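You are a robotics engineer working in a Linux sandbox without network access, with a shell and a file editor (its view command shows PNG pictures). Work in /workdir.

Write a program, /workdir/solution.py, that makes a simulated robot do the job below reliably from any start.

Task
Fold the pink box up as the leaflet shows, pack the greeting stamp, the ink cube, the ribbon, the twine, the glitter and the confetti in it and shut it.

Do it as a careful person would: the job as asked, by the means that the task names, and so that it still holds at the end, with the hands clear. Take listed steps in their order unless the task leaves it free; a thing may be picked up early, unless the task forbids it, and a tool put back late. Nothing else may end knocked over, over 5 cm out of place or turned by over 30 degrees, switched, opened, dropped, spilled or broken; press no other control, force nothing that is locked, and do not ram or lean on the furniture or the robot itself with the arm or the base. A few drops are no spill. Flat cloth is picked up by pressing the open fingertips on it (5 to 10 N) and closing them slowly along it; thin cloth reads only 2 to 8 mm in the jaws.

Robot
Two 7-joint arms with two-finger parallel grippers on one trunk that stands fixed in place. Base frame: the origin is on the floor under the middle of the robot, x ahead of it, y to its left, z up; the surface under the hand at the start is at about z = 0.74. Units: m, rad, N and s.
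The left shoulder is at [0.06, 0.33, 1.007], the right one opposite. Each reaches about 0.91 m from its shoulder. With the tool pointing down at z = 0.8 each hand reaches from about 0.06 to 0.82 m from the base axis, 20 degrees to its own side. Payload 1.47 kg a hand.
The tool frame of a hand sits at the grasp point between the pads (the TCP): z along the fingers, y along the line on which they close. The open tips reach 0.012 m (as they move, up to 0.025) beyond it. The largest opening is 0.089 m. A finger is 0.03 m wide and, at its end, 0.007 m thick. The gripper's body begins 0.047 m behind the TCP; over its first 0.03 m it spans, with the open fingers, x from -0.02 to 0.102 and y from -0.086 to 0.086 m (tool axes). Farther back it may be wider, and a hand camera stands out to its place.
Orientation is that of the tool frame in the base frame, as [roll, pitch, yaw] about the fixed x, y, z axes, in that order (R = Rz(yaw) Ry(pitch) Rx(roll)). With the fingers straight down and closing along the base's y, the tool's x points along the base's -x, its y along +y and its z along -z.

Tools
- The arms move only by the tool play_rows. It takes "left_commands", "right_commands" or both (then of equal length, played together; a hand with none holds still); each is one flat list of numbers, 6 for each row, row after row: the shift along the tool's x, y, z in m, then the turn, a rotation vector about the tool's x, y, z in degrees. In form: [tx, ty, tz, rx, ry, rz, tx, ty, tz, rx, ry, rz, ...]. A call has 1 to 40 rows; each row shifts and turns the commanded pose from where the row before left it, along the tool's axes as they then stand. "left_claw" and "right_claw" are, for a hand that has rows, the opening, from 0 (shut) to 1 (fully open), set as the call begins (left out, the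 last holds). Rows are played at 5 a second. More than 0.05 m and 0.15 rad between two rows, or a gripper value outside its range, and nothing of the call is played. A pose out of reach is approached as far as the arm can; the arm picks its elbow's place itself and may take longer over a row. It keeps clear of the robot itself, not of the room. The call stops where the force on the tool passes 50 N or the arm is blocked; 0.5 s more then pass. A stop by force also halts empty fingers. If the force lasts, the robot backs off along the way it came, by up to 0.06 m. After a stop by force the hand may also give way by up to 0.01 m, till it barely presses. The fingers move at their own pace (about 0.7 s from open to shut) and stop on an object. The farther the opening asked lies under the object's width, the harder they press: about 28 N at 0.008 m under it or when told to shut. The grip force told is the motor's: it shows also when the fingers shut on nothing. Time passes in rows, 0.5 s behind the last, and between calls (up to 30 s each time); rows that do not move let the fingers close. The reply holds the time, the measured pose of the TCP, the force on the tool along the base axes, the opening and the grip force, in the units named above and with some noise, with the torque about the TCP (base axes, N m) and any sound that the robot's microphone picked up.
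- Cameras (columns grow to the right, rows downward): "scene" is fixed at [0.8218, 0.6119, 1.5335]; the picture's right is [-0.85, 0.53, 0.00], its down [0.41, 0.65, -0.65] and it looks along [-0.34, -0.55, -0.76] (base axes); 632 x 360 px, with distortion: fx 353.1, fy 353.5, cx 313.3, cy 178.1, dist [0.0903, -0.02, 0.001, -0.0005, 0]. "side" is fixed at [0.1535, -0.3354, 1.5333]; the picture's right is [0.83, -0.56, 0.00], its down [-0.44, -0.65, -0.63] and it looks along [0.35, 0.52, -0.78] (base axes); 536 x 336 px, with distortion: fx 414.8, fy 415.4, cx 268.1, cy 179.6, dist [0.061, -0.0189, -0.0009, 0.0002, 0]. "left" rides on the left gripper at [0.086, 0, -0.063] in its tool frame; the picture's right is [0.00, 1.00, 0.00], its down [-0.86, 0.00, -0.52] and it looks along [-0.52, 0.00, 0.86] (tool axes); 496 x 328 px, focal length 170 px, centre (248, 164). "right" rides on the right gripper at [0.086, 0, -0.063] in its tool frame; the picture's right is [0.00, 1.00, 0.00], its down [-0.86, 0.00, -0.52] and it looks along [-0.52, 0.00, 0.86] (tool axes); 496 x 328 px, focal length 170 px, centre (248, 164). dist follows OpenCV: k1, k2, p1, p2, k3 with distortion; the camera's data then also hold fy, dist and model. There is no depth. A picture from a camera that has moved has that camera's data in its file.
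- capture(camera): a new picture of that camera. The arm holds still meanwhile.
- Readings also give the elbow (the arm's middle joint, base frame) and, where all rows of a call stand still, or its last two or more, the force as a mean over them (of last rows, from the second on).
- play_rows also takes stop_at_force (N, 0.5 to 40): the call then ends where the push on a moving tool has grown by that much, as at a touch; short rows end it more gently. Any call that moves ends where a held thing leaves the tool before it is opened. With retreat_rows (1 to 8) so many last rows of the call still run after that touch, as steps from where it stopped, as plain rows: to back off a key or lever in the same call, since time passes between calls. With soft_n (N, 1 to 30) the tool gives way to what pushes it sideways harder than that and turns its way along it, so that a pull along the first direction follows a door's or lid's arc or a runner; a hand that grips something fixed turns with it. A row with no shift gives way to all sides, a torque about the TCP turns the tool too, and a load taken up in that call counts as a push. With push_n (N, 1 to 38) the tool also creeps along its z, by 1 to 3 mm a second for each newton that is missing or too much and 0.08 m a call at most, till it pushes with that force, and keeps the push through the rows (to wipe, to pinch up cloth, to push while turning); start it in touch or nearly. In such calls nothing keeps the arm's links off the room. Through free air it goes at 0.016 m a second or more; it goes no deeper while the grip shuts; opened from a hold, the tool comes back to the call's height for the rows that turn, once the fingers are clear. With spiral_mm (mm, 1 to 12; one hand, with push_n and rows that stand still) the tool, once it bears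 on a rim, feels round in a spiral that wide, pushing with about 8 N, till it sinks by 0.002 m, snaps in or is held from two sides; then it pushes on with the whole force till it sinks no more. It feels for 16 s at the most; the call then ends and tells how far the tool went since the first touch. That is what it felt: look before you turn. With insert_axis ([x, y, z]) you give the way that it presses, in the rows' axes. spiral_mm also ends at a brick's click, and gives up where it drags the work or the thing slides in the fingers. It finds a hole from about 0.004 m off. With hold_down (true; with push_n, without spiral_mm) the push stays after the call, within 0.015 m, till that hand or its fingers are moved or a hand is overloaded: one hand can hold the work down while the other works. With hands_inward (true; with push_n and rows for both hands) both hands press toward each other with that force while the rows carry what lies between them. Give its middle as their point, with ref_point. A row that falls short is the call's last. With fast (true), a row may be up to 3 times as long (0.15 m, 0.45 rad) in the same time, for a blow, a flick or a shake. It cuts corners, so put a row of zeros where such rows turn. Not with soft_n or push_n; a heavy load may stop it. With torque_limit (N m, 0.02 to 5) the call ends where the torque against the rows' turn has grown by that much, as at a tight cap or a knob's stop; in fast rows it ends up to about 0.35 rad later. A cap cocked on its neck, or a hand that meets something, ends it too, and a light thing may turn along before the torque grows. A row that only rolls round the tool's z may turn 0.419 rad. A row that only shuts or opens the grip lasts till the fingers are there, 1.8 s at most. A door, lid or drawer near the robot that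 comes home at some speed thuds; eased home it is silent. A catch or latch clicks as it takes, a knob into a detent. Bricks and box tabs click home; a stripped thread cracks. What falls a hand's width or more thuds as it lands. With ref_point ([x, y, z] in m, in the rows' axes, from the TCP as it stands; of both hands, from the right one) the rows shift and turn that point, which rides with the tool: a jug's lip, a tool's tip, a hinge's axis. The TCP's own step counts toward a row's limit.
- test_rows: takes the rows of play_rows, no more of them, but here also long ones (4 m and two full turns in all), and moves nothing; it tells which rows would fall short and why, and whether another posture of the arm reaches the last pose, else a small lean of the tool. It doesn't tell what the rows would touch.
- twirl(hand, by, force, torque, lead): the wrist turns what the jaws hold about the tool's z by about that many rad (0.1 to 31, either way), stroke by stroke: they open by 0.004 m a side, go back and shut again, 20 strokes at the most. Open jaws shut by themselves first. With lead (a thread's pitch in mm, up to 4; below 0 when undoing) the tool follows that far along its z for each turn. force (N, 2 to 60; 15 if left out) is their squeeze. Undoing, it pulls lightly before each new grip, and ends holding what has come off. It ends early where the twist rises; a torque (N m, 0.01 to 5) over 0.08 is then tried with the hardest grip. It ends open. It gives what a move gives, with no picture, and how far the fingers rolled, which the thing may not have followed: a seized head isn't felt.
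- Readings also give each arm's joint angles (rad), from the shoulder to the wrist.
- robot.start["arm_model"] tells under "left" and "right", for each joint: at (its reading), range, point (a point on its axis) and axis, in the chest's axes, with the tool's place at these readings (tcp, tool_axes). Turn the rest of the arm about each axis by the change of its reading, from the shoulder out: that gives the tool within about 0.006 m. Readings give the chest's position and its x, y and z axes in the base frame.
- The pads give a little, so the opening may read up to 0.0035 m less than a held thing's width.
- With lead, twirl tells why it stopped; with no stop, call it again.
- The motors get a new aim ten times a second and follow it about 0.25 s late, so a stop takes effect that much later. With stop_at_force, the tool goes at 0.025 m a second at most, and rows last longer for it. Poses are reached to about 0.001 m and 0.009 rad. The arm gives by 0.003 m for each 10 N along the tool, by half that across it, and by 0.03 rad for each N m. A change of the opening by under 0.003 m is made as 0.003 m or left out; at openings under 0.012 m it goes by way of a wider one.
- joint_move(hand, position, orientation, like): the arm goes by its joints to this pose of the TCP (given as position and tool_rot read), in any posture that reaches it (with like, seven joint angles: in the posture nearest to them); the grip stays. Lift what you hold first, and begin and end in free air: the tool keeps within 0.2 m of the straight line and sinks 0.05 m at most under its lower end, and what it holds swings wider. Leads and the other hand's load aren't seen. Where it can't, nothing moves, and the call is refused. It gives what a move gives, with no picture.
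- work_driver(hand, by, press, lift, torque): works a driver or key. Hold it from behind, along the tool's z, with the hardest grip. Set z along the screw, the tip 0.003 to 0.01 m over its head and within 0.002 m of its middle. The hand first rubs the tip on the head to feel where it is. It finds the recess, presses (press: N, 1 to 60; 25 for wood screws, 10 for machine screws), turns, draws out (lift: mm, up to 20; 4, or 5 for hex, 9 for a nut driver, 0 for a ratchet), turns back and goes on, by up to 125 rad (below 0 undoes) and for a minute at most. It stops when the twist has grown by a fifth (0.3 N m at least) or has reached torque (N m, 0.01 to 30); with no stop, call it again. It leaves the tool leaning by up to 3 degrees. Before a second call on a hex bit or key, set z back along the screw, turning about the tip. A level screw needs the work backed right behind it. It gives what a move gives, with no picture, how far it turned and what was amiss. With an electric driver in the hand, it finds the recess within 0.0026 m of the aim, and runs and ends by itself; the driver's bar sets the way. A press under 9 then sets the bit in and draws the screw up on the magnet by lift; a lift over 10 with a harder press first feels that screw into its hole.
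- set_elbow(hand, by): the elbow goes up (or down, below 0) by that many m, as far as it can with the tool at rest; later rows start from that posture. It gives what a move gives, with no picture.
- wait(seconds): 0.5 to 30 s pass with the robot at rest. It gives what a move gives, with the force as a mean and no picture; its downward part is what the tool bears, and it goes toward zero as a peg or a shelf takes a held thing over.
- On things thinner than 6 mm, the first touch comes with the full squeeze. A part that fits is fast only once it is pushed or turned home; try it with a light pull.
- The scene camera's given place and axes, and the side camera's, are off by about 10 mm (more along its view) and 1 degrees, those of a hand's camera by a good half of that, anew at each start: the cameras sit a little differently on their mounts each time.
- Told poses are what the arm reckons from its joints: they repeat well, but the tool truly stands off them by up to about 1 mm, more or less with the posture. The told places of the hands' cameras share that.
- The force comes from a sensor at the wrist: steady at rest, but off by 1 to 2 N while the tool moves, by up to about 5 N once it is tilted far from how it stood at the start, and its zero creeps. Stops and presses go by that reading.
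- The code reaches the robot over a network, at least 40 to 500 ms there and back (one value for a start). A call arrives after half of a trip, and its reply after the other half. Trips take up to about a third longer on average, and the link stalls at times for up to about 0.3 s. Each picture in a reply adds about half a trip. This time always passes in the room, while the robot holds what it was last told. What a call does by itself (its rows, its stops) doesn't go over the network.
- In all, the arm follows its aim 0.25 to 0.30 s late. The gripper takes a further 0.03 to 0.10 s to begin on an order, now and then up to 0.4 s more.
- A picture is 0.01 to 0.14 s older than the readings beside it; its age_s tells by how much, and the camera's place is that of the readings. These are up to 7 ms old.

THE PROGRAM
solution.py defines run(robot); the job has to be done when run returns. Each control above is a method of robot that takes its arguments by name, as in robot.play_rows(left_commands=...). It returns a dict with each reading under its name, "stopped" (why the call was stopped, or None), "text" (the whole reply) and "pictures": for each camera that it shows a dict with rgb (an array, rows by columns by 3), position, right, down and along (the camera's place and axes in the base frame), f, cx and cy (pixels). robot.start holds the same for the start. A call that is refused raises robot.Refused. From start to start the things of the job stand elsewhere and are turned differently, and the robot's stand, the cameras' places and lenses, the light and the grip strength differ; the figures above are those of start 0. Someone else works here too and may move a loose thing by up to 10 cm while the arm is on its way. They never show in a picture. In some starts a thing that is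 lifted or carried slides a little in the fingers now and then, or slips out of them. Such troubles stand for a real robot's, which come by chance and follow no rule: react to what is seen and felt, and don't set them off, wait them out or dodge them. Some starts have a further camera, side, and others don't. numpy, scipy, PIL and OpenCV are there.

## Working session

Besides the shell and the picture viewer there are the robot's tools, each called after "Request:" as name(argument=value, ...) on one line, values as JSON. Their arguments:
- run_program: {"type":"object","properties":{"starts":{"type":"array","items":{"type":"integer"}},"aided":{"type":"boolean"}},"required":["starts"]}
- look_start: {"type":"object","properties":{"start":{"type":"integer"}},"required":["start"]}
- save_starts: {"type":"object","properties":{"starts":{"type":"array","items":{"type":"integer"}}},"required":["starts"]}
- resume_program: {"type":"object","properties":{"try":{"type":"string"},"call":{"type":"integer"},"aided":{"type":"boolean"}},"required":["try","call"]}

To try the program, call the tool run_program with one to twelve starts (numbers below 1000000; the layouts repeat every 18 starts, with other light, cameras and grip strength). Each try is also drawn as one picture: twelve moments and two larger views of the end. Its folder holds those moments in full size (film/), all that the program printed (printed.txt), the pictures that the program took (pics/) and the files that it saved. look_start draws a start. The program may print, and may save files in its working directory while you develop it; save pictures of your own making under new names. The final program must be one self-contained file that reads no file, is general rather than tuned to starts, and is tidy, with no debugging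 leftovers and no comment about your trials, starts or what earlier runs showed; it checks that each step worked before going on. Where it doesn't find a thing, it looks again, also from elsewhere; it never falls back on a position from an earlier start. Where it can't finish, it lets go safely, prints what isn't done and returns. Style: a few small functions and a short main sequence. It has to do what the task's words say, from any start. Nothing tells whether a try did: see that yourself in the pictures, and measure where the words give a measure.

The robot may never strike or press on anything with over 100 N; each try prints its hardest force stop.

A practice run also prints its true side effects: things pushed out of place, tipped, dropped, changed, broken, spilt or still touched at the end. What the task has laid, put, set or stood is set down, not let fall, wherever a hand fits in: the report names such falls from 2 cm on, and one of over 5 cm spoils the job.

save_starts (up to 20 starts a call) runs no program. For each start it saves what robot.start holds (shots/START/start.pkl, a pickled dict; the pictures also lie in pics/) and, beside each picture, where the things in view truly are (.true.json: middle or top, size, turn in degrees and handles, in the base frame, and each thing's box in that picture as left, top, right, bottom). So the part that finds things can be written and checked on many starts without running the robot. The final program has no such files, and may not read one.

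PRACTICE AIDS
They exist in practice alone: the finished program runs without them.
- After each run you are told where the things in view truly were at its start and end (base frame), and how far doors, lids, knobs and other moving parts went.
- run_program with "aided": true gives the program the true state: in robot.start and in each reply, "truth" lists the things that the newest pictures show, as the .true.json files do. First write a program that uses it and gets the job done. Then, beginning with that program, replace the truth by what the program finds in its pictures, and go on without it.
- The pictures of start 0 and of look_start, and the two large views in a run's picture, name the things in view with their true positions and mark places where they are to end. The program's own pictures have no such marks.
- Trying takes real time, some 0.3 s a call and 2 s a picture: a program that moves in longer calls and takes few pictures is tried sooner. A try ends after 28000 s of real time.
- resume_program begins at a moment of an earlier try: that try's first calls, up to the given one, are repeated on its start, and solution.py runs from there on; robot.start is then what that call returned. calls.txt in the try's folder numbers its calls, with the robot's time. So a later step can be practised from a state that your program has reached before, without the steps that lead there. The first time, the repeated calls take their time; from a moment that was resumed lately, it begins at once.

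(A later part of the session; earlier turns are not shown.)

```bash
cd /workdir; cat > tab.py <<'E'
import json,pickle,glob
import numpy as np
from collections import defaultdict
from scipy.spatial.transform import Rotation as Ro
names=set()
np.set_printoptions(precision=3,suppress=True,linewidth=200)
D=defaultdict(list)
for i in range(18):
    T={}
    for f in glob.glob(f'shots/{i}/pics/*.true.json'):
        for t in json.load(open(f))['things']: T[t['name']]=t
    names|=set(T)
    s=pickle.load(open(f'shots/{i}/start.pkl','rb'))
    b=T['pink box']
    pb=T.get('project board',{})
    print(i,b['centre'],b['yaw'],'board',pb.get('centre'),pb.get('yaw'),[n[9:] for n in T if n.startswith('pink')])
    a=np.radians(b['yaw']); c=np.array(b['centre']); R=np.array([[np.cos(a),np.sin(a),0],[-np.sin(a),np.cos(a),0],[0,0,1]])
    for n,t in T.items():
        if n.startswith('pink') and 'pivot' in t:
            D[n].append(np.r_[R@(np.array(t['centre'])-c),R@(np.array(t['pivot'])-c),R@np.array(t['axis']), R@(np.array(t['handles'][0])-c) if 'handles' in t else [0,0,0]])
            D[n+'so']=t['shut_open']
    print('    ',[(n,t['centre'][:2]) for n,t in T.items() if not n.startswith('pink')])
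print(names)
np.set_printoptions(precision=1,suppress=True,linewidth=200)
for n,v in D.items():
    if not n.endswith('so'): print(n,len(v),np.median(v,0)*1000,np.std(v,0).max()*1000,D[n+'so'])
E
python3 tab.py
```

```text
0 [0.427, 0.223, 0.741] -42.0 board [0.579, -0.117, 0.744] -95.0 ['', 'inside', 'front wall', 'wall top', 'back wall', 'inner wall', 'right side', 'left side', 'right front ear']
     [('greeting stamp', [0.494, -0.064]), ('ink cube', [0.491, -0.154]), ('ribbon', [0.671, -0.08]), ('twine', [0.663, -0.172]), ('glitter', [0.582, -0.069]), ('confetti', [0.573, -0.16]), ('project board', [0.579, -0.117])]
1 [0.462, 0.108, 0.741] -55.0 board None None ['', 'inside', 'right side', 'front wall', 'right front ear', 'wall top', 'inner wall', 'right back ear', 'back wall', 'left side']
     [('greeting stamp', [0.461, -0.142]), ('ink cube', [0.372, -0.127]), ('ribbon', [0.422, -0.315]), ('twine', [0.332, -0.296]), ('glitter', [0.445, -0.228]), ('confetti', [0.355, -0.208])]
2 [0.522, 0.199, 0.741] -72.0 board None None ['', 'inside', 'front wall', 'wall top', 'inner wall', 'right front ear', 'right side', 'left front ear', 'back wall', 'left side']
     [('greeting stamp', [0.741, -0.166]), ('ink cube', [0.756, -0.077]), ('ribbon', [0.567, -0.125]), ('twine', [0.589, -0.036]), ('glitter', [0.654, -0.149]), ('confetti', [0.675, -0.059])]
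3 [0.541, 0.283, 0.741] 10.0 board [0.525, -0.099, 0.744] 110.0 ['', 'inside', 'left front ear', 'left side', 'front wall', 'wall top', 'inner wall', 'left back ear', 'back wall']
     [('greeting stamp', [0.625, -0.111]), ('ink cube', [0.59, -0.028]), ('ribbon', [0.457, -0.171]), ('twine', [0.426, -0.084]), ('glitter', [0.543, -0.143]), ('confetti', [0.512, -0.057]), ('project board', [0.525, -0.099])]
4 [0.463, 0.192, 0.741] -88.0 board [0.522, -0.263, 0.744] 3.0 ['', 'inside', 'right front ear', 'right side', 'front wall', 'wall top', 'inner wall', 'right back ear', 'back wall']
     [('greeting stamp', [0.482, -0.355]), ('ink cube', [0.571, -0.346]), ('ribbon', [0.472, -0.178]), ('twine', [0.564, -0.173]), ('glitter', [0.474, -0.268]), ('confetti', [0.566, -0.263]), ('project board', [0.522, -0.263])]
5 [0.544, 0.278, 0.741] -25.0 board None None ['', 'inside', 'back wall', 'lid', 'left back ear', 'right back ear', 'left side', 'right side', 'left lid wing', 'right lid wing']
     [('greeting stamp', [0.493, -0.037]), ('ink cube', [0.539, -0.114]), ('ribbon', [0.65, 0.046]), ('twine', [0.693, -0.035]), ('glitter', [0.569, 0.007]), ('confetti', [0.612, -0.075])]
6 [0.6, 0.201, 0.741] -50.0 board None None ['', 'inside', 'left front ear', 'left side', 'front wall', 'wall top', 'inner wall', 'left back ear', 'back wall', 'right front ear']
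     [('greeting stamp', [0.483, -0.137]), ('ink cube', [0.528, -0.215]), ('ribbon', [0.642, -0.057]), ('twine', [0.683, -0.139]), ('glitter', [0.56, -0.095]), ('confetti', [0.602, -0.177])]
7 [0.485, 0.143, 0.741] -83.0 board None None ['', 'inside', 'front wall', 'right side', 'wall top', 'right front ear', 'inner wall', 'back wall', 'right back ear', 'left side']
     [('greeting stamp', [0.683, -0.261]), ('ink cube', [0.629, -0.188]), ('ribbon', [0.533, -0.358]), ('twine', [0.483, -0.281]), ('glitter', [0.611, -0.311]), ('confetti', [0.56, -0.234])]
8 [0.4, 0.178, 0.741] -58.0 board [0.435, -0.232, 0.744] 69.0 ['', 'inside', 'right side', 'right front ear', 'right back ear', 'front wall', 'wall top', 'inner wall', 'back wall']
     [('greeting stamp', [0.503, -0.306]), ('ink cube', [0.53, -0.22]), ('ribbon', [0.336, -0.242]), ('twine', [0.369, -0.156]), ('glitter', [0.419, -0.277]), ('confetti', [0.452, -0.191]), ('project board', [0.435, -0.232])]
9 [0.427, 0.138, 0.741] -10.0 board [0.501, -0.158, 0.744] 103.0 ['', 'inside', 'front wall', 'wall top', 'left front ear', 'inner wall', 'left side', 'back wall', 'left back ear']
     [('greeting stamp', [0.599, -0.182]), ('ink cube', [0.574, -0.095]), ('ribbon', [0.426, -0.223]), ('twine', [0.405, -0.133]), ('glitter', [0.514, -0.205]), ('confetti', [0.493, -0.115]), ('project board', [0.501, -0.158])]
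10 [0.386, 0.184, 0.741] -96.0 board None None ['', 'inside', 'back wall', 'right back ear', 'right side', 'lid', 'right lid wing', 'front wall', 'left back ear', 'left side']
     [('greeting stamp', [0.562, -0.251]), ('ink cube', [0.65, -0.231]), ('ribbon', [0.532, -0.075]), ('twine', [0.623, -0.06]), ('glitter', [0.544, -0.165]), ('confetti', [0.635, -0.149])]
11 [0.514, 0.093, 0.741] -75.0 board None None ['', 'inside', 'inner wall', 'wall top', 'front wall', 'right front ear', 'left front ear', 'right side', 'left side']
     [('greeting stamp', [0.675, -0.171]), ('ink cube', [0.585, -0.173]), ('ribbon', [0.67, -0.348]), ('twine', [0.578, -0.346]), ('glitter', [0.675, -0.259]), ('confetti', [0.584, -0.256]), ('napkin', [0.493, -0.669])]
12 [0.608, 0.21, 0.741] 14.0 board None None ['', 'inside', 'left side', 'left back ear', 'left front ear', 'back wall', 'front wall', 'wall top', 'left lid wing', 'inner wall']
     [('greeting stamp', [0.712, -0.167]), ('ink cube', [0.706, -0.077]), ('ribbon', [0.534, -0.168]), ('twine', [0.533, -0.076]), ('glitter', [0.624, -0.171]), ('confetti', [0.623, -0.079])]
13 [0.572, 0.28, 0.741] 41.0 board None None ['', 'inside', 'left side', 'left back ear', 'left front ear', 'left lid wing', 'back wall', 'front wall', 'wall top']
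     [('greeting stamp', [0.664, -0.236]), ('ink cube', [0.701, -0.154]), ('ribbon', [0.506, -0.154]), ('twine', [0.548, -0.072]), ('glitter', [0.585, -0.198]), ('confetti', [0.627, -0.116]), ('napkin', [0.443, -0.619])]
14 [0.537, 0.252, 0.741] -15.0 board [0.608, -0.194, 0.744] -6.0 ['', 'inside', 'inner wall', 'wall top', 'front wall', 'left front ear', 'left side', 'right front ear', 'right side']
     [('greeting stamp', [0.553, -0.278]), ('ink cube', [0.643, -0.283]), ('ribbon', [0.573, -0.101]), ('twine', [0.664, -0.111]), ('glitter', [0.56, -0.19]), ('confetti', [0.651, -0.2]), ('project board', [0.608, -0.194])]
15 [0.464, 0.157, 0.741] -107.0 board None None ['', 'inside', 'right side', 'right back ear', 'back wall', 'right front ear', 'front wall', 'right lid wing', 'wall top', 'lid']
     [('greeting stamp', [0.562, -0.281]), ('ink cube', [0.579, -0.192]), ('ribbon', [0.389, -0.237]), ('twine', [0.412, -0.147]), ('glitter', [0.476, -0.262]), ('confetti', [0.498, -0.173])]
16 [0.478, 0.109, 0.741] 98.0 board [0.387, -0.199, 0.744] -175.0 ['', 'inside', 'back wall', 'left back ear', 'lid', 'left lid wing', 'left side', 'lid flap', 'right back ear']
     [('greeting stamp', [0.424, -0.105]), ('ink cube', [0.335, -0.118]), ('ribbon', [0.44, -0.282]), ('twine', [0.349, -0.291]), ('glitter', [0.435, -0.192]), ('confetti', [0.343, -0.201]), ('project board', [0.387, -0.199])]
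17 [0.546, 0.185, 0.741] 4.0 board [0.595, -0.145, 0.744] 100.0 ['', 'inside', 'left side', 'left front ear', 'front wall', 'left back ear', 'wall top', 'inner wall', 'back wall']
     [('greeting stamp', [0.691, -0.173]), ('ink cube', [0.67, -0.086]), ('ribbon', [0.516, -0.205]), ('twine', [0.5, -0.114]), ('glitter', [0.605, -0.192]), ('confetti', [0.589, -0.101]), ('project board', [0.595, -0.145])]
{'napkin', 'twine', 'pink box left lid wing', 'pink box right front ear', 'pink box', 'pink box left side', 'pink box back wall', 'pink box inner wall', 'pink box wall top', 'pink box right back ear', 'pink box lid', 'pink box right lid wing', 'glitter', 'project board', 'pink box left back ear', 'ink cube', 'pink box lid flap', 'pink box front wall', 'pink box left front ear', 'confetti', 'pink box inside', 'greeting stamp', 'ribbon', 'pink box right side'}
pink box front wall 16 [  -0.   -90.3    0.     0.2  -66.7    0.  -999.1   -0.1    0.     0.     0.     0. ] 5.964384515165931 [90.0, 0.0]
pink box wall top 15 [  -0.1 -117.2    0.     0.1 -113.8    0.  -999.3   -0.1    0.     0.     0.     0. ] 5.9445809780357655 [90.0, 0.0]
pink box back wall 16 [  0.1  90.4   0.    0.3  66.6   0.  999.1   0.7   0.    0.    0.    0. ] 6.906455318701998 [90.0, 0.0]
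pink box inner wall 13 [   0.  -143.8    0.    -0.2 -120.4    0.  -999.    -0.1    0.    -0.1 -158.5    0. ] 5.856455824910693 [90.0, 0.0]
pink box right side 11 [ 125.2   -0.2    0.   101.8   -0.5    0.     0.1 -999.     0.     0.     0.     0. ] 5.844142825452012 [90.0, 0.0]
pink box left side 15 [-125.2    0.1    0.  -101.3    0.1    0.    -0.1  998.6    0.     0.     0.     0. ] 6.994819067352632 [90.0, 0.0]
pink box right front ear 10 [  125.1   -92.5     0.    125.8   -63.3     0.  -1000.     -0.7     0.    120.9  -115.2     0. ] 4.98123364203435 [90.0, 0.0]
pink box right back ear 8 [125.2  89.4   0.  125.7  63.1   0.  999.7   1.2   0.  121.1 109.6   0. ] 6.616750188312395 [90.0, 0.0]
pink box left front ear 9 [-124.8  -92.3    0.  -125.8  -63.1    0.  -999.3   -0.1    0.  -115.5 -115.     0. ] 5.356804762052633 [90.0, 0.0]
pink box left back ear 9 [-124.7   89.9    0.  -125.3   63.6    0.   997.4   -4.7    0.  -114.8  110.4    0. ] 7.269326438015934 [90.0, 0.0]
pink box lid 4 [  0.7 175.2   0.    0.3 113.6   0.  999.3  -1.3   0.    0.    0.    0. ] 7.8920526526443116 [90.0, 0.0]
pink box left lid wing 4 [-113.5  178.6    0.   -96.   175.8    0.     8.7  998.7    0.  -126.8  189.5    0. ] 8.915041749591579 [90.0, 0.0]
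pink box right lid wing 3 [ 115.8  177.6    0.    98.3  174.9    0.    -5.9 -997.4    0.   129.5  188.4    0. ] 5.364943580302703 [90.0, 0.0]
pink box lid flap 1 [  -2.4  255.8    0.    -2.1  236.6    0.  1001.2   10.8    0.    -2.7  268.     0. ] 0.0 [90.0, 0.0]
```

```bash
cd /workdir; cat > vis.py <<'E'
import numpy as np, cv2, pickle, json
def cam_of(png):
    d=json.load(open(png[:-4]+'.json')); d={k:(np.array(v) if isinstance(v,list) else v) for k,v in d.items()}
    d['rgb']=cv2.imread(png)[:,:,::-1].copy(); return d
def project(c,P):
    P=np.asarray(P,float); d=P-c['position']
    z=d@c['along']; x=d@c['right']/z; y=d@c['down']/z
    if c.get('dist') is not None:
        k1,k2,p1,p2,k3=c['dist']; r2=x*x+y*y; k=1+k1*r2+k2*r2**2+k3*r2**3
        x,y=x*k+2*p1*x*y+p2*(r2+2*x*x), y*k+p1*(r2+2*y*y)+2*p2*x*y
    return np.stack([c['f']*x+c['cx'],c.get('fy',c['f'])*y+c['cy']],-1)
def ray(c,uv):
    uv=np.asarray(uv,float); x=(uv[...,0]-c['cx'])/c['f']; y=(uv[...,1]-c['cy'])/c.get('fy',c['f'])
    if c.get('dist') is not None:
        q=cv2.undistortPoints(np.stack([x,y],-1).reshape(-1,1,2),np.eye(3),c['dist']).reshape(uv.shape); x,y=q[...,0],q[...,1]
    return x[...,None]*c['right']+y[...,None]*c['down']+c['along']
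def onplane(c,uv,z):
    r=ray(c,uv); return c['position']+r*((z-c['position'][2])/r[...,2])[...,None]
def tri(cs,uvs):
    A=np.zeros((3,3)); b=np.zeros(3)
    for c,uv in zip(cs,uvs):
        r=ray(c,uv); r=r/np.linalg.norm(r); M=np.eye(3)-np.outer(r,r); A+=M; b+=M@c['position']
    return np.linalg.solve(A,b)
def warp(c,o,ex,ey,w,h,res):
    "picture of the plane o+u*ex+v*ey, u in +-w/2, v in +-h/2 (v up)"
    u=(np.arange(int(w/res))+.5)*res-w/2; v=h/2-(np.arange(int(h/res))+.5)*res
    P=np.asarray(o)+u[None,:,None]*np.asarray(ex)+v[:,None,None]*np.asarray(ey)
    m=project(c,P).astype(np.float32)
    return cv2.remap(c['rgb'],m[...,0],m[...,1],cv2.INTER_CUBIC)
def save(n,rgb): cv2.imwrite(n,np.ascontiguousarray(rgb[:,:,::-1]))
E
python3 -c "
from vis import *
for i in [0,3,5]:
  c=cam_of(f'shots/{i}/pics/000_left.png')
  print(i,onplane(c,np.array({0:[[180,221],[297,221]],3:[[198,210],[335,230]],5:[[110,196],[272,198]]}[i]),0.74))
c=cam_of('shots/9/pics/000_scene.png')
save('v/a.png',cv2.resize(c['rgb'][30:300,440:632],None,fx=4,fy=4,interpolation=cv2.INTER_CUBIC))
"
```

```text
0 [[ 0.80233384 -0.02731255  0.74      ]
 [ 0.80176009  0.37732381  0.74      ]]
3 [[0.73903259 0.0099466  0.74      ]
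 [0.83244631 0.45670154 0.74      ]]
5 [[ 0.79217468 -0.01707911  0.74      ]
 [ 0.7975306   0.4103708   0.74      ]]
```

View /workdir/v/a.png

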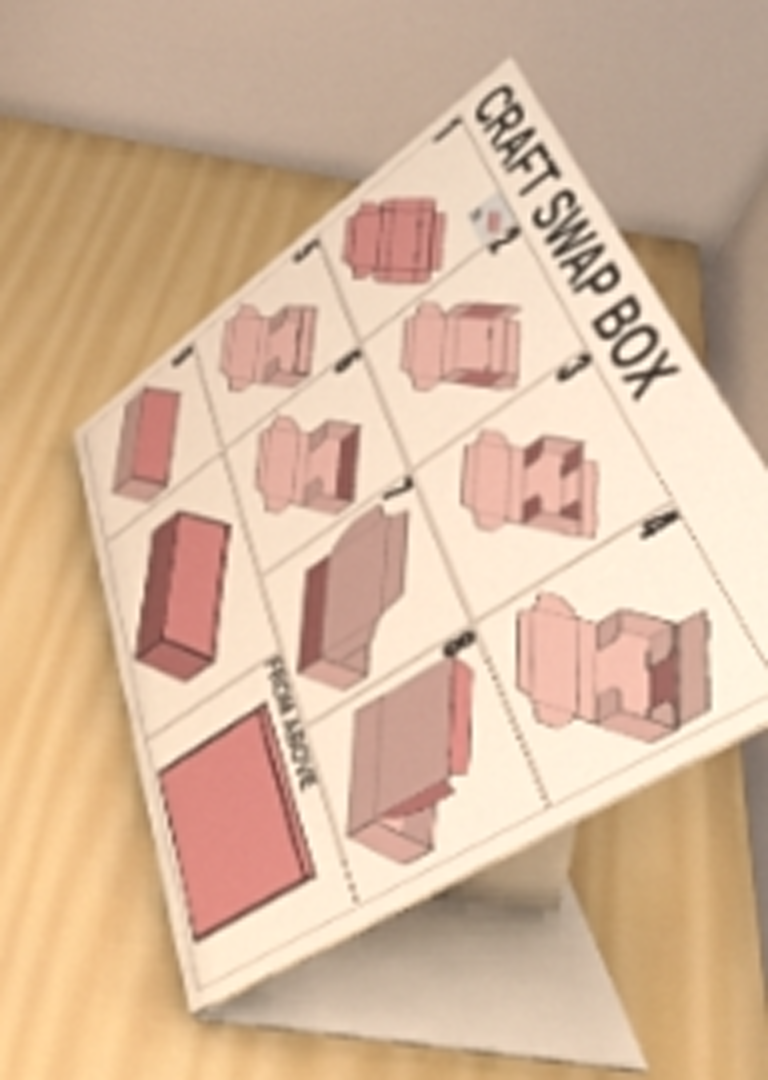

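```bash
cd /workdir; cat > lib0.py <<'E'
import numpy as np, cv2
from scipy.spatial.transform import Rotation as Ro
np.set_printoptions(precision=4,suppress=True,linewidth=200)
def rot(axis,deg): 
    a=np.asarray(axis,float); return Ro.from_rotvec(a/np.linalg.norm(a)*np.radians(deg)).as_matrix()
DOWN=np.diag([-1.,1,-1])
class Bot:
    def __init__(s,robot):
        s.r=robot; s.last=robot.start
    def pose(s,h):
        return np.array(s.last[h+'_position']),Ro.from_euler('xyz',s.last[h+'_tool_rot']).as_matrix()
    def rows(s,h,poses,step=0.04,turn=0.13):
        p,R=s.pose(h); out=[]
        for q,Q in poses:
            q=np.asarray(q,float); w=Ro.from_matrix(R.T@Q).as_rotvec()
            n=max(1,int(np.ceil(max(np.linalg.norm(q-p)/step,np.linalg.norm(w)/turn))))
            d=(q-p)/n; dR=Ro.from_rotvec(w/n).as_matrix()
            for i in range(n):
                out.append(list(R.T@d)+list(np.degrees(w/n))); R=R@dR
            p,R=q,Q
        return out
    def go(s,h,poses,claw=None,step=0.04,turn=0.13,**kw):
        rows=s.rows(h,poses,step,turn)
        for i in range(0,len(rows),40):
            a={h+'_commands':[float(x) for r in rows[i:i+40] for x in r]}
            if claw is not None: a[h+'_claw']=claw
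            s.last=s.r.play_rows(**a,**kw)
            if s.last['stopped']: print('stopped',s.last['stopped']); break
        p,R=s.pose(h); q,Q=poses[-1]
        print(h,'at',p,'err',(p-q)*1000,np.degrees(Ro.from_matrix(R@Q.T).as_rotvec()),'F',s.last[h+'_force'],'w',s.last[h+'_grip_width'],'t',s.last['time_s'],list(s.last.get('pictures',{})))
        return s.last
E
cat > e1.py <<'E'
def run(robot):
    b=Bot(robot)
    print(robot.start['truth'])
    print([a for a in dir(robot) if not a.startswith('_')])
    R=rot([0,1,0],-10)@DOWN
    for y in [0.28,0.18,0.07]:
        for z,x in [(0.96,0.77),(0.87,0.72)]:
            b.go('left',[([x,y,z],rot([0,1,0],-25)@DOWN)])
            r=robot.capture(camera='left')
    print(r['text'])
    print(b.last['text'])
    for x,y in [(0.50,0.32),(0.42,0.22),(0.34,0.12)]:
        b.go('left',[([x,y,0.88],rot([0,0,1],48)@rot([0,1,0],15)@DOWN)])
        r=robot.capture(camera='left')
E
cat lib0.py e1.py > solution.py
```

```text
(no output)
```

Request:
run_program(starts=[0], aided=true)

```text
start 0: the program ran to its end; ended at 18 s after 18 calls; force stops 0; side effects: none; picture: runs/002_start0/film.png
truly, at the start (base frame, m): pink box middle [0.427, 0.223, 0.741], turned -42.0 degrees; greeting stamp middle [0.494, -0.064, 0.757], turned -89.0 degrees; pink box inside top [0.428, 0.224, 0.743], turned -42.0 degrees; ink cube middle [0.491, -0.154, 0.757], turned -103.0 degrees; ribbon middle [0.671, -0.08, 0.757], turned -104.0 degrees; twine middle [0.663, -0.172, 0.757], turned -86.0 degrees; glitter middle [0.582, -0.069, 0.757], turned -88.0 degrees; confetti middle [0.573, -0.16, 0.757], turned -102.0 degrees; project board middle [0.579, -0.117, 0.744], turned -95.0 degrees; pink box front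 wall middle [0.367, 0.155, 0.741], turned to -0.0 degrees (shut 90.0, open 0.0); pink box wall top middle [0.349, 0.135, 0.741], turned to -0.0 degrees (shut 90.0, open 0.0); pink box back wall middle [0.487, 0.29, 0.741], turned to -0.0 degrees (shut 90.0, open 0.0); pink box inner wall middle [0.331, 0.116, 0.741], turned to -0.0 degrees (shut 90.0, open 0.0); pink box right side middle [0.52, 0.14, 0.741], turned to 0.0 degrees (shut 90.0, open 0.0); pink box left side middle [0.333, 0.306, 0.741], turned to 0.0 degrees (shut 90.0, open 0.0); pink box right front ear middle [0.459, 0.071, 0.741], turned to -0.0 degrees (shut 90.0, open 0.0)
truly, at the end (base frame, m): pink box middle [0.427, 0.223, 0.741], turned -42.0 degrees; greeting stamp middle [0.494, -0.064, 0.757], turned -89.0 degrees; pink box inside top [0.428, 0.224, 0.743], turned -42.0 degrees; ink cube middle [0.491, -0.154, 0.757], turned -103.0 degrees; ribbon middle [0.671, -0.08, 0.757], turned -104.0 degrees; twine middle [0.663, -0.172, 0.757], turned -86.0 degrees; glitter middle [0.582, -0.069, 0.757], turned -88.0 degrees; confetti middle [0.573, -0.16, 0.757], turned -102.0 degrees; pink box inner wall middle [0.331, 0.116, 0.741], turned to -0.0 degrees (shut 90.0, open 0.0); pink box wall top middle [0.349, 0.135, 0.741], turned to -0.0 degrees (shut 90.0, open 0.0); pink box front wall middle [0.367, 0.155, 0.741], turned to -0.0 degrees (shut 90.0, open 0.0); pink box right front ear middle [0.459, 0.071, 0.741], turned to -0.0 degrees (shut 90.0, open 0.0); pink box left front ear middle [0.272, 0.237, 0.741], turned to -0.0 degrees (shut 90.0, open 0.0); pink box right side middle [0.52, 0.14, 0.741], turned to 0.0 degrees (shut 90.0, open 0.0); pink box left side middle [0.333,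 0.306, 0.741], turned to 0.0 degrees (shut 90.0, open 0.0); pink box back wall middle [0.487, 0.29, 0.741], turned to -0.0 degrees (shut 90.0, open 0.0)
truly, parts that move: pink box front wall turns from 90 (shut) to 0 (open) degrees: -0 at the start, -0 to -0 on the way, -0 at the end; pink box wall top turns from 90 (shut) to 0 (open) degrees: -0 at the start, -0 to -0 on the way, -0 at the end; pink box back wall turns from 90 (shut) to 0 (open) degrees: -0 at the start, -0 to -0 on the way, -0 at the end; pink box inner wall turns from 90 (shut) to 0 (open) degrees: -0 at the start, -0 to -0 on the way, -0 at the end; pink box right side turns from 90 (shut) to 0 (open) degrees: 0 at the start, 0 to 0 on the way, 0 at the end; pink box left side turns from 90 (shut) to 0 (open) degrees: 0 at the start, 0 to 0 on the way, 0 at the end; pink box right front ear turns from 90 (shut) to 0 (open) degrees: -0 at the start, -0 to -0 on the way, -0 at the end; pink box right lid wing turns from 90 (shut) to 0 (open) degrees: 0 at the start, 0 to 0 on the way, 0 at the end
 [0.347, 0.133, 0.741], 'now': -0.0, 'shut_open': [90.0, 0.0]}, {'name': 'pink box right side', 'centre': [0.52, 0.14, 0.741], 'moves': 'turns', 'axis': [-0.66, -0.75, 0.0], 'pivot': [0.502, 0.155, 0.741], 'now': 0.0, 'shut_open': [90.0, 0.0]}, {'name': 'pink box left side', 'centre': [0.333, 0.306, 0.741], 'moves': 'turns', 'axis': [0.66, 0.75, 0.0], 'pivot': [0.351, 0.29, 0.741], 'now': 0.0, 'shut_open': [90.0, 0.0]}, {'name': 'pink box right front ear', 'centre': [0.459, 0.071, 0.741], 'handles': [[0.44, 0.057, 0.741]], 'moves': 'turns', 'axis': [-0.75, 0.66, 0.0], 'pivot': [0.479, 0.092, 0.741], 'now': -0.0, 'shut_open': [90.0, 0.0]}]
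['Refused', 'start']
left at [0.7702 0.2814 0.9599] err [ 0.2  1.4 -0.1] [0.0828 0.1336 0.0045] F [-0.1, 0.3, -1.0] w 0.0888 t 2.8 []
left at [0.7201 0.2791 0.8704] err [ 0.1 -0.9  0.4] [-0.0824 -0.2675  0.0525] F [-0.6, -0.4, -0.6] w 0.0888 t 4.3 []
left at [0.7704 0.1807 0.9599] err [ 0.4  0.7 -0.1] [0.1865 0.3057 0.1777] F [-0.2, 0.4, -0.3] w 0.0888 t 6.1 []
left at [0.7195 0.1791 0.8691] err [-0.5 -0.9 -0.9] [-0.0827  0.019   0.0527] F [-0.5, 0.0, -0.6] w 0.0888 t 7.7 []
left at [0.7692 0.0698 0.9603] err [-0.8 -0.2  0.3] [-0.0827  0.0193 -0.359 ] F [-1.0, -0.1, -0.5] w 0.0888 t 9.6 []
left at [0.7203 0.0696 0.8706] err [ 0.3 -0.4  0.6] [-0.0825 -0.0957  0.1672] F [-0.9, 0.3, -0.5] w 0.0888 t 11.2 []
taken
time_s: 11.2
left_position: [0.7203, 0.0696, 0.8706]
left_tool_rot: [-3.14, 0.438, -3.138]
left_force: [-0.9, 0.3, -0.5]
left_torque: [-0.06, -0.15, -0.03]
left_grip_width: 0.0888
left_finger_force: 0.1
left_joint angles: [0.347, 0.665, 0.072, 1.529, -0.391, 0.576, -2.454]
left_elbow: [0.2669, 0.251, 1.2051]
right_position: [0.4895, -0.2132, 0.983]
right_tool_rot: [3.141, 0.0, 3.141]
right_force: [-0.4, 0.1, -0.1]
right_torque: [-0.01, -0.06, 0.0]
right_grip_width: 0.0888
right_finger_force: 0.0
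right_joint angles: [1.714, -0.422, -1.286, 2.077, -0.431, 1.222, -2.531]
right_elbow: [0.125, -0.4279, 1.28]
left joints allow a turn about the tool's z of: [0.873, -6.283]
chest position: [-0.0002, 0.0, 1.0068]
chest axes: [[1.0, 0.0, 0.0001], [0.0, 1.0, 0.0], [-0.0001, 0.0, 1.0]]
left at [0.5    0.3202 0.8794] err [ 0.   0.2 -0.6] [ 0.1025 -0.2113 -0.1006] F [-0.7, 0.6, 0.3] w 0.0888 t 13.9 []
left at [0.4199 0.2202 0.8801] err [-0.1  0.2  0.1] [ 0.0504  0.0732 -0.0331] F [-0.8, 0.7, 0.2] w 0.0888 t 15.6 []
left at [0.3406 0.1197 0.8811] err [ 0.6 -0.3  1.1] [ 0.0504  0.0732 -0.0331] F [-0.9, 0.6, 0.5] w 0.0888 t 17.3 []
```

```bash
cd /workdir; ls -R runs/002_start0; cat runs/002_start0/calls.txt | cut -c1-200; tail -5 runs/002_start0/printed.txt | cut -c1-300; python3 -c "
from vis import *
import glob
fs=sorted(glob.glob('runs/002_start0/pics/*left.png'))
print(fs)
ims=[cam_of(f)['rgb'][::-1,::-1] for f in fs[-9:]]
save('v/a.png',np.vstack([np.hstack(ims[j*3:j*3+3]) for j in range(3)]))
"
```

```text
runs/002_start0:
calls.txt
film
film.png
pics
printed.txt
solution.py

runs/002_start0/film:
00_0s.png
01_0s.png
02_6s.png
03_6s.png
04_6s.png
05_11s.png
06_11s.png
07_17s.png
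08_17s.png
09_17s.png
10_18s.png
11_18s.png

runs/002_start0/pics:
000_left.json
000_left.png
000_right.json
000_right.png
000_scene.json
000_scene.png
000_side.json
000_side.png
002_left.json
002_left.png
004_left.json
004_left.png
007_left.json
007_left.png
009_left.json
009_left.png
011_left.json
011_left.png
014_left.json
014_left.png
016_left.json
016_left.png
018_left.json
018_left.png
021_left.json
021_left.png
1 2.8 s play_rows
2 3.0 s capture
3 4.3 s play_rows
4 4.5 s capture
5 6.1 s play_rows
6 6.2 s capture
7 7.7 s play_rows
8 7.9 s capture
9 9.6 s play_rows
10 9.8 s capture
11 11.2 s play_rows
12 11.3 s capture
13 13.9 s play_rows
14 14.0 s capture
15 15.6 s play_rows
16 15.8 s capture
17 17.3 s play_rows
18 17.4 s capture
chest position: [-0.0002, 0.0, 1.0068]
chest axes: [[1.0, 0.0, 0.0001], [0.0, 1.0, 0.0], [-0.0001, 0.0, 1.0]]
left at [0.5    0.3202 0.8794] err [ 0.   0.2 -0.6] [ 0.1025 -0.2113 -0.1006] F [-0.7, 0.6, 0.3] w 0.0888 t 13.9 []
left at [0.4199 0.2202 0.8801] err [-0.1  0.2  0.1] [ 0.0504  0.0732 -0.0331] F [-0.8, 0.7, 0.2] w 0.0888 t 15.6 []
left at [0.3406 0.1197 0.8811] err [ 0.6 -0.3  1.1] [ 0.0504  0.0732 -0.0331] F [-0.9, 0.6, 0.5] w 0.0888 t 17.3 []
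['runs/002_start0/pics/000_left.png', 'runs/002_start0/pics/002_left.png', 'runs/002_start0/pics/004_left.png', 'runs/002_start0/pics/007_left.png', 'runs/002_start0/pics/009_left.png', 'runs/002_start0/pics/011_left.png', 'runs/002_start0/pics/014_left.png', 'runs/002_start0/pics/016_left.png', 'runs/002_start0/pics/018_left.png', 'runs/002_start0/pics/021_left.png']
```

View /workdir/v/a.png

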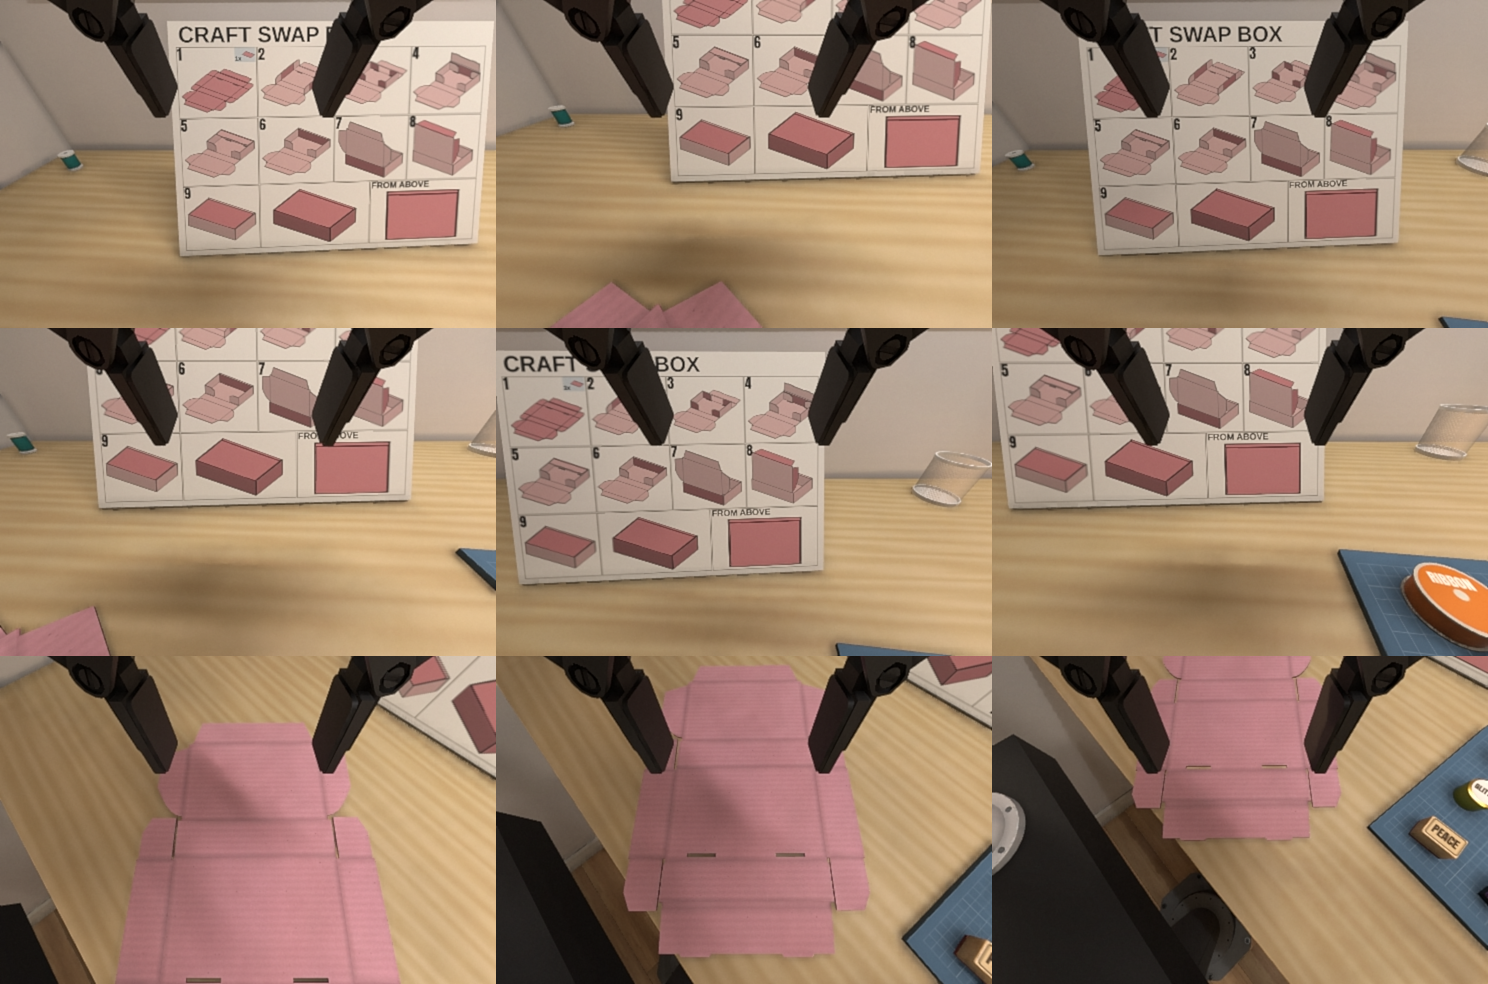

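```bash
cd /workdir; python3 -c "
from vis import *
import glob
d='runs/002_start0/pics/'
a=cam_of(d+'011_left.png')['rgb'][::-1,::-1][20:245,5:335]
b=cam_of(d+'002_left.png')['rgb'][::-1,::-1][20:245,165:495]
save('v/a.png',np.vstack([cv2.resize(x,None,fx=4,fy=4,interpolation=cv2.INTER_LANCZOS4)[100:] for x in (a,b)]))
t=np.radians(-41.6); ex=np.array([np.cos(t),np.sin(t),0]); ey=np.array([-np.sin(t),np.cos(t),0]); o=np.array([0.427,0.223,0.743])
ims=[warp(cam_of(d+f+'_left.png'),o+ey*0.05,ex,ey,0.34,0.5,0.0004) for f in ['016','018']]
for im in ims:
    for k in range(-3,4): cv2.line(im,(425+k*125,0),(425+k*125,15),(0,255,0))
    for k in range(-5,6): cv2.line(im,(0,625+k*125),(15,625+k*125),(0,255,0))
save('v/b.png',np.hstack(ims))
"
```

```text
(no output)
```

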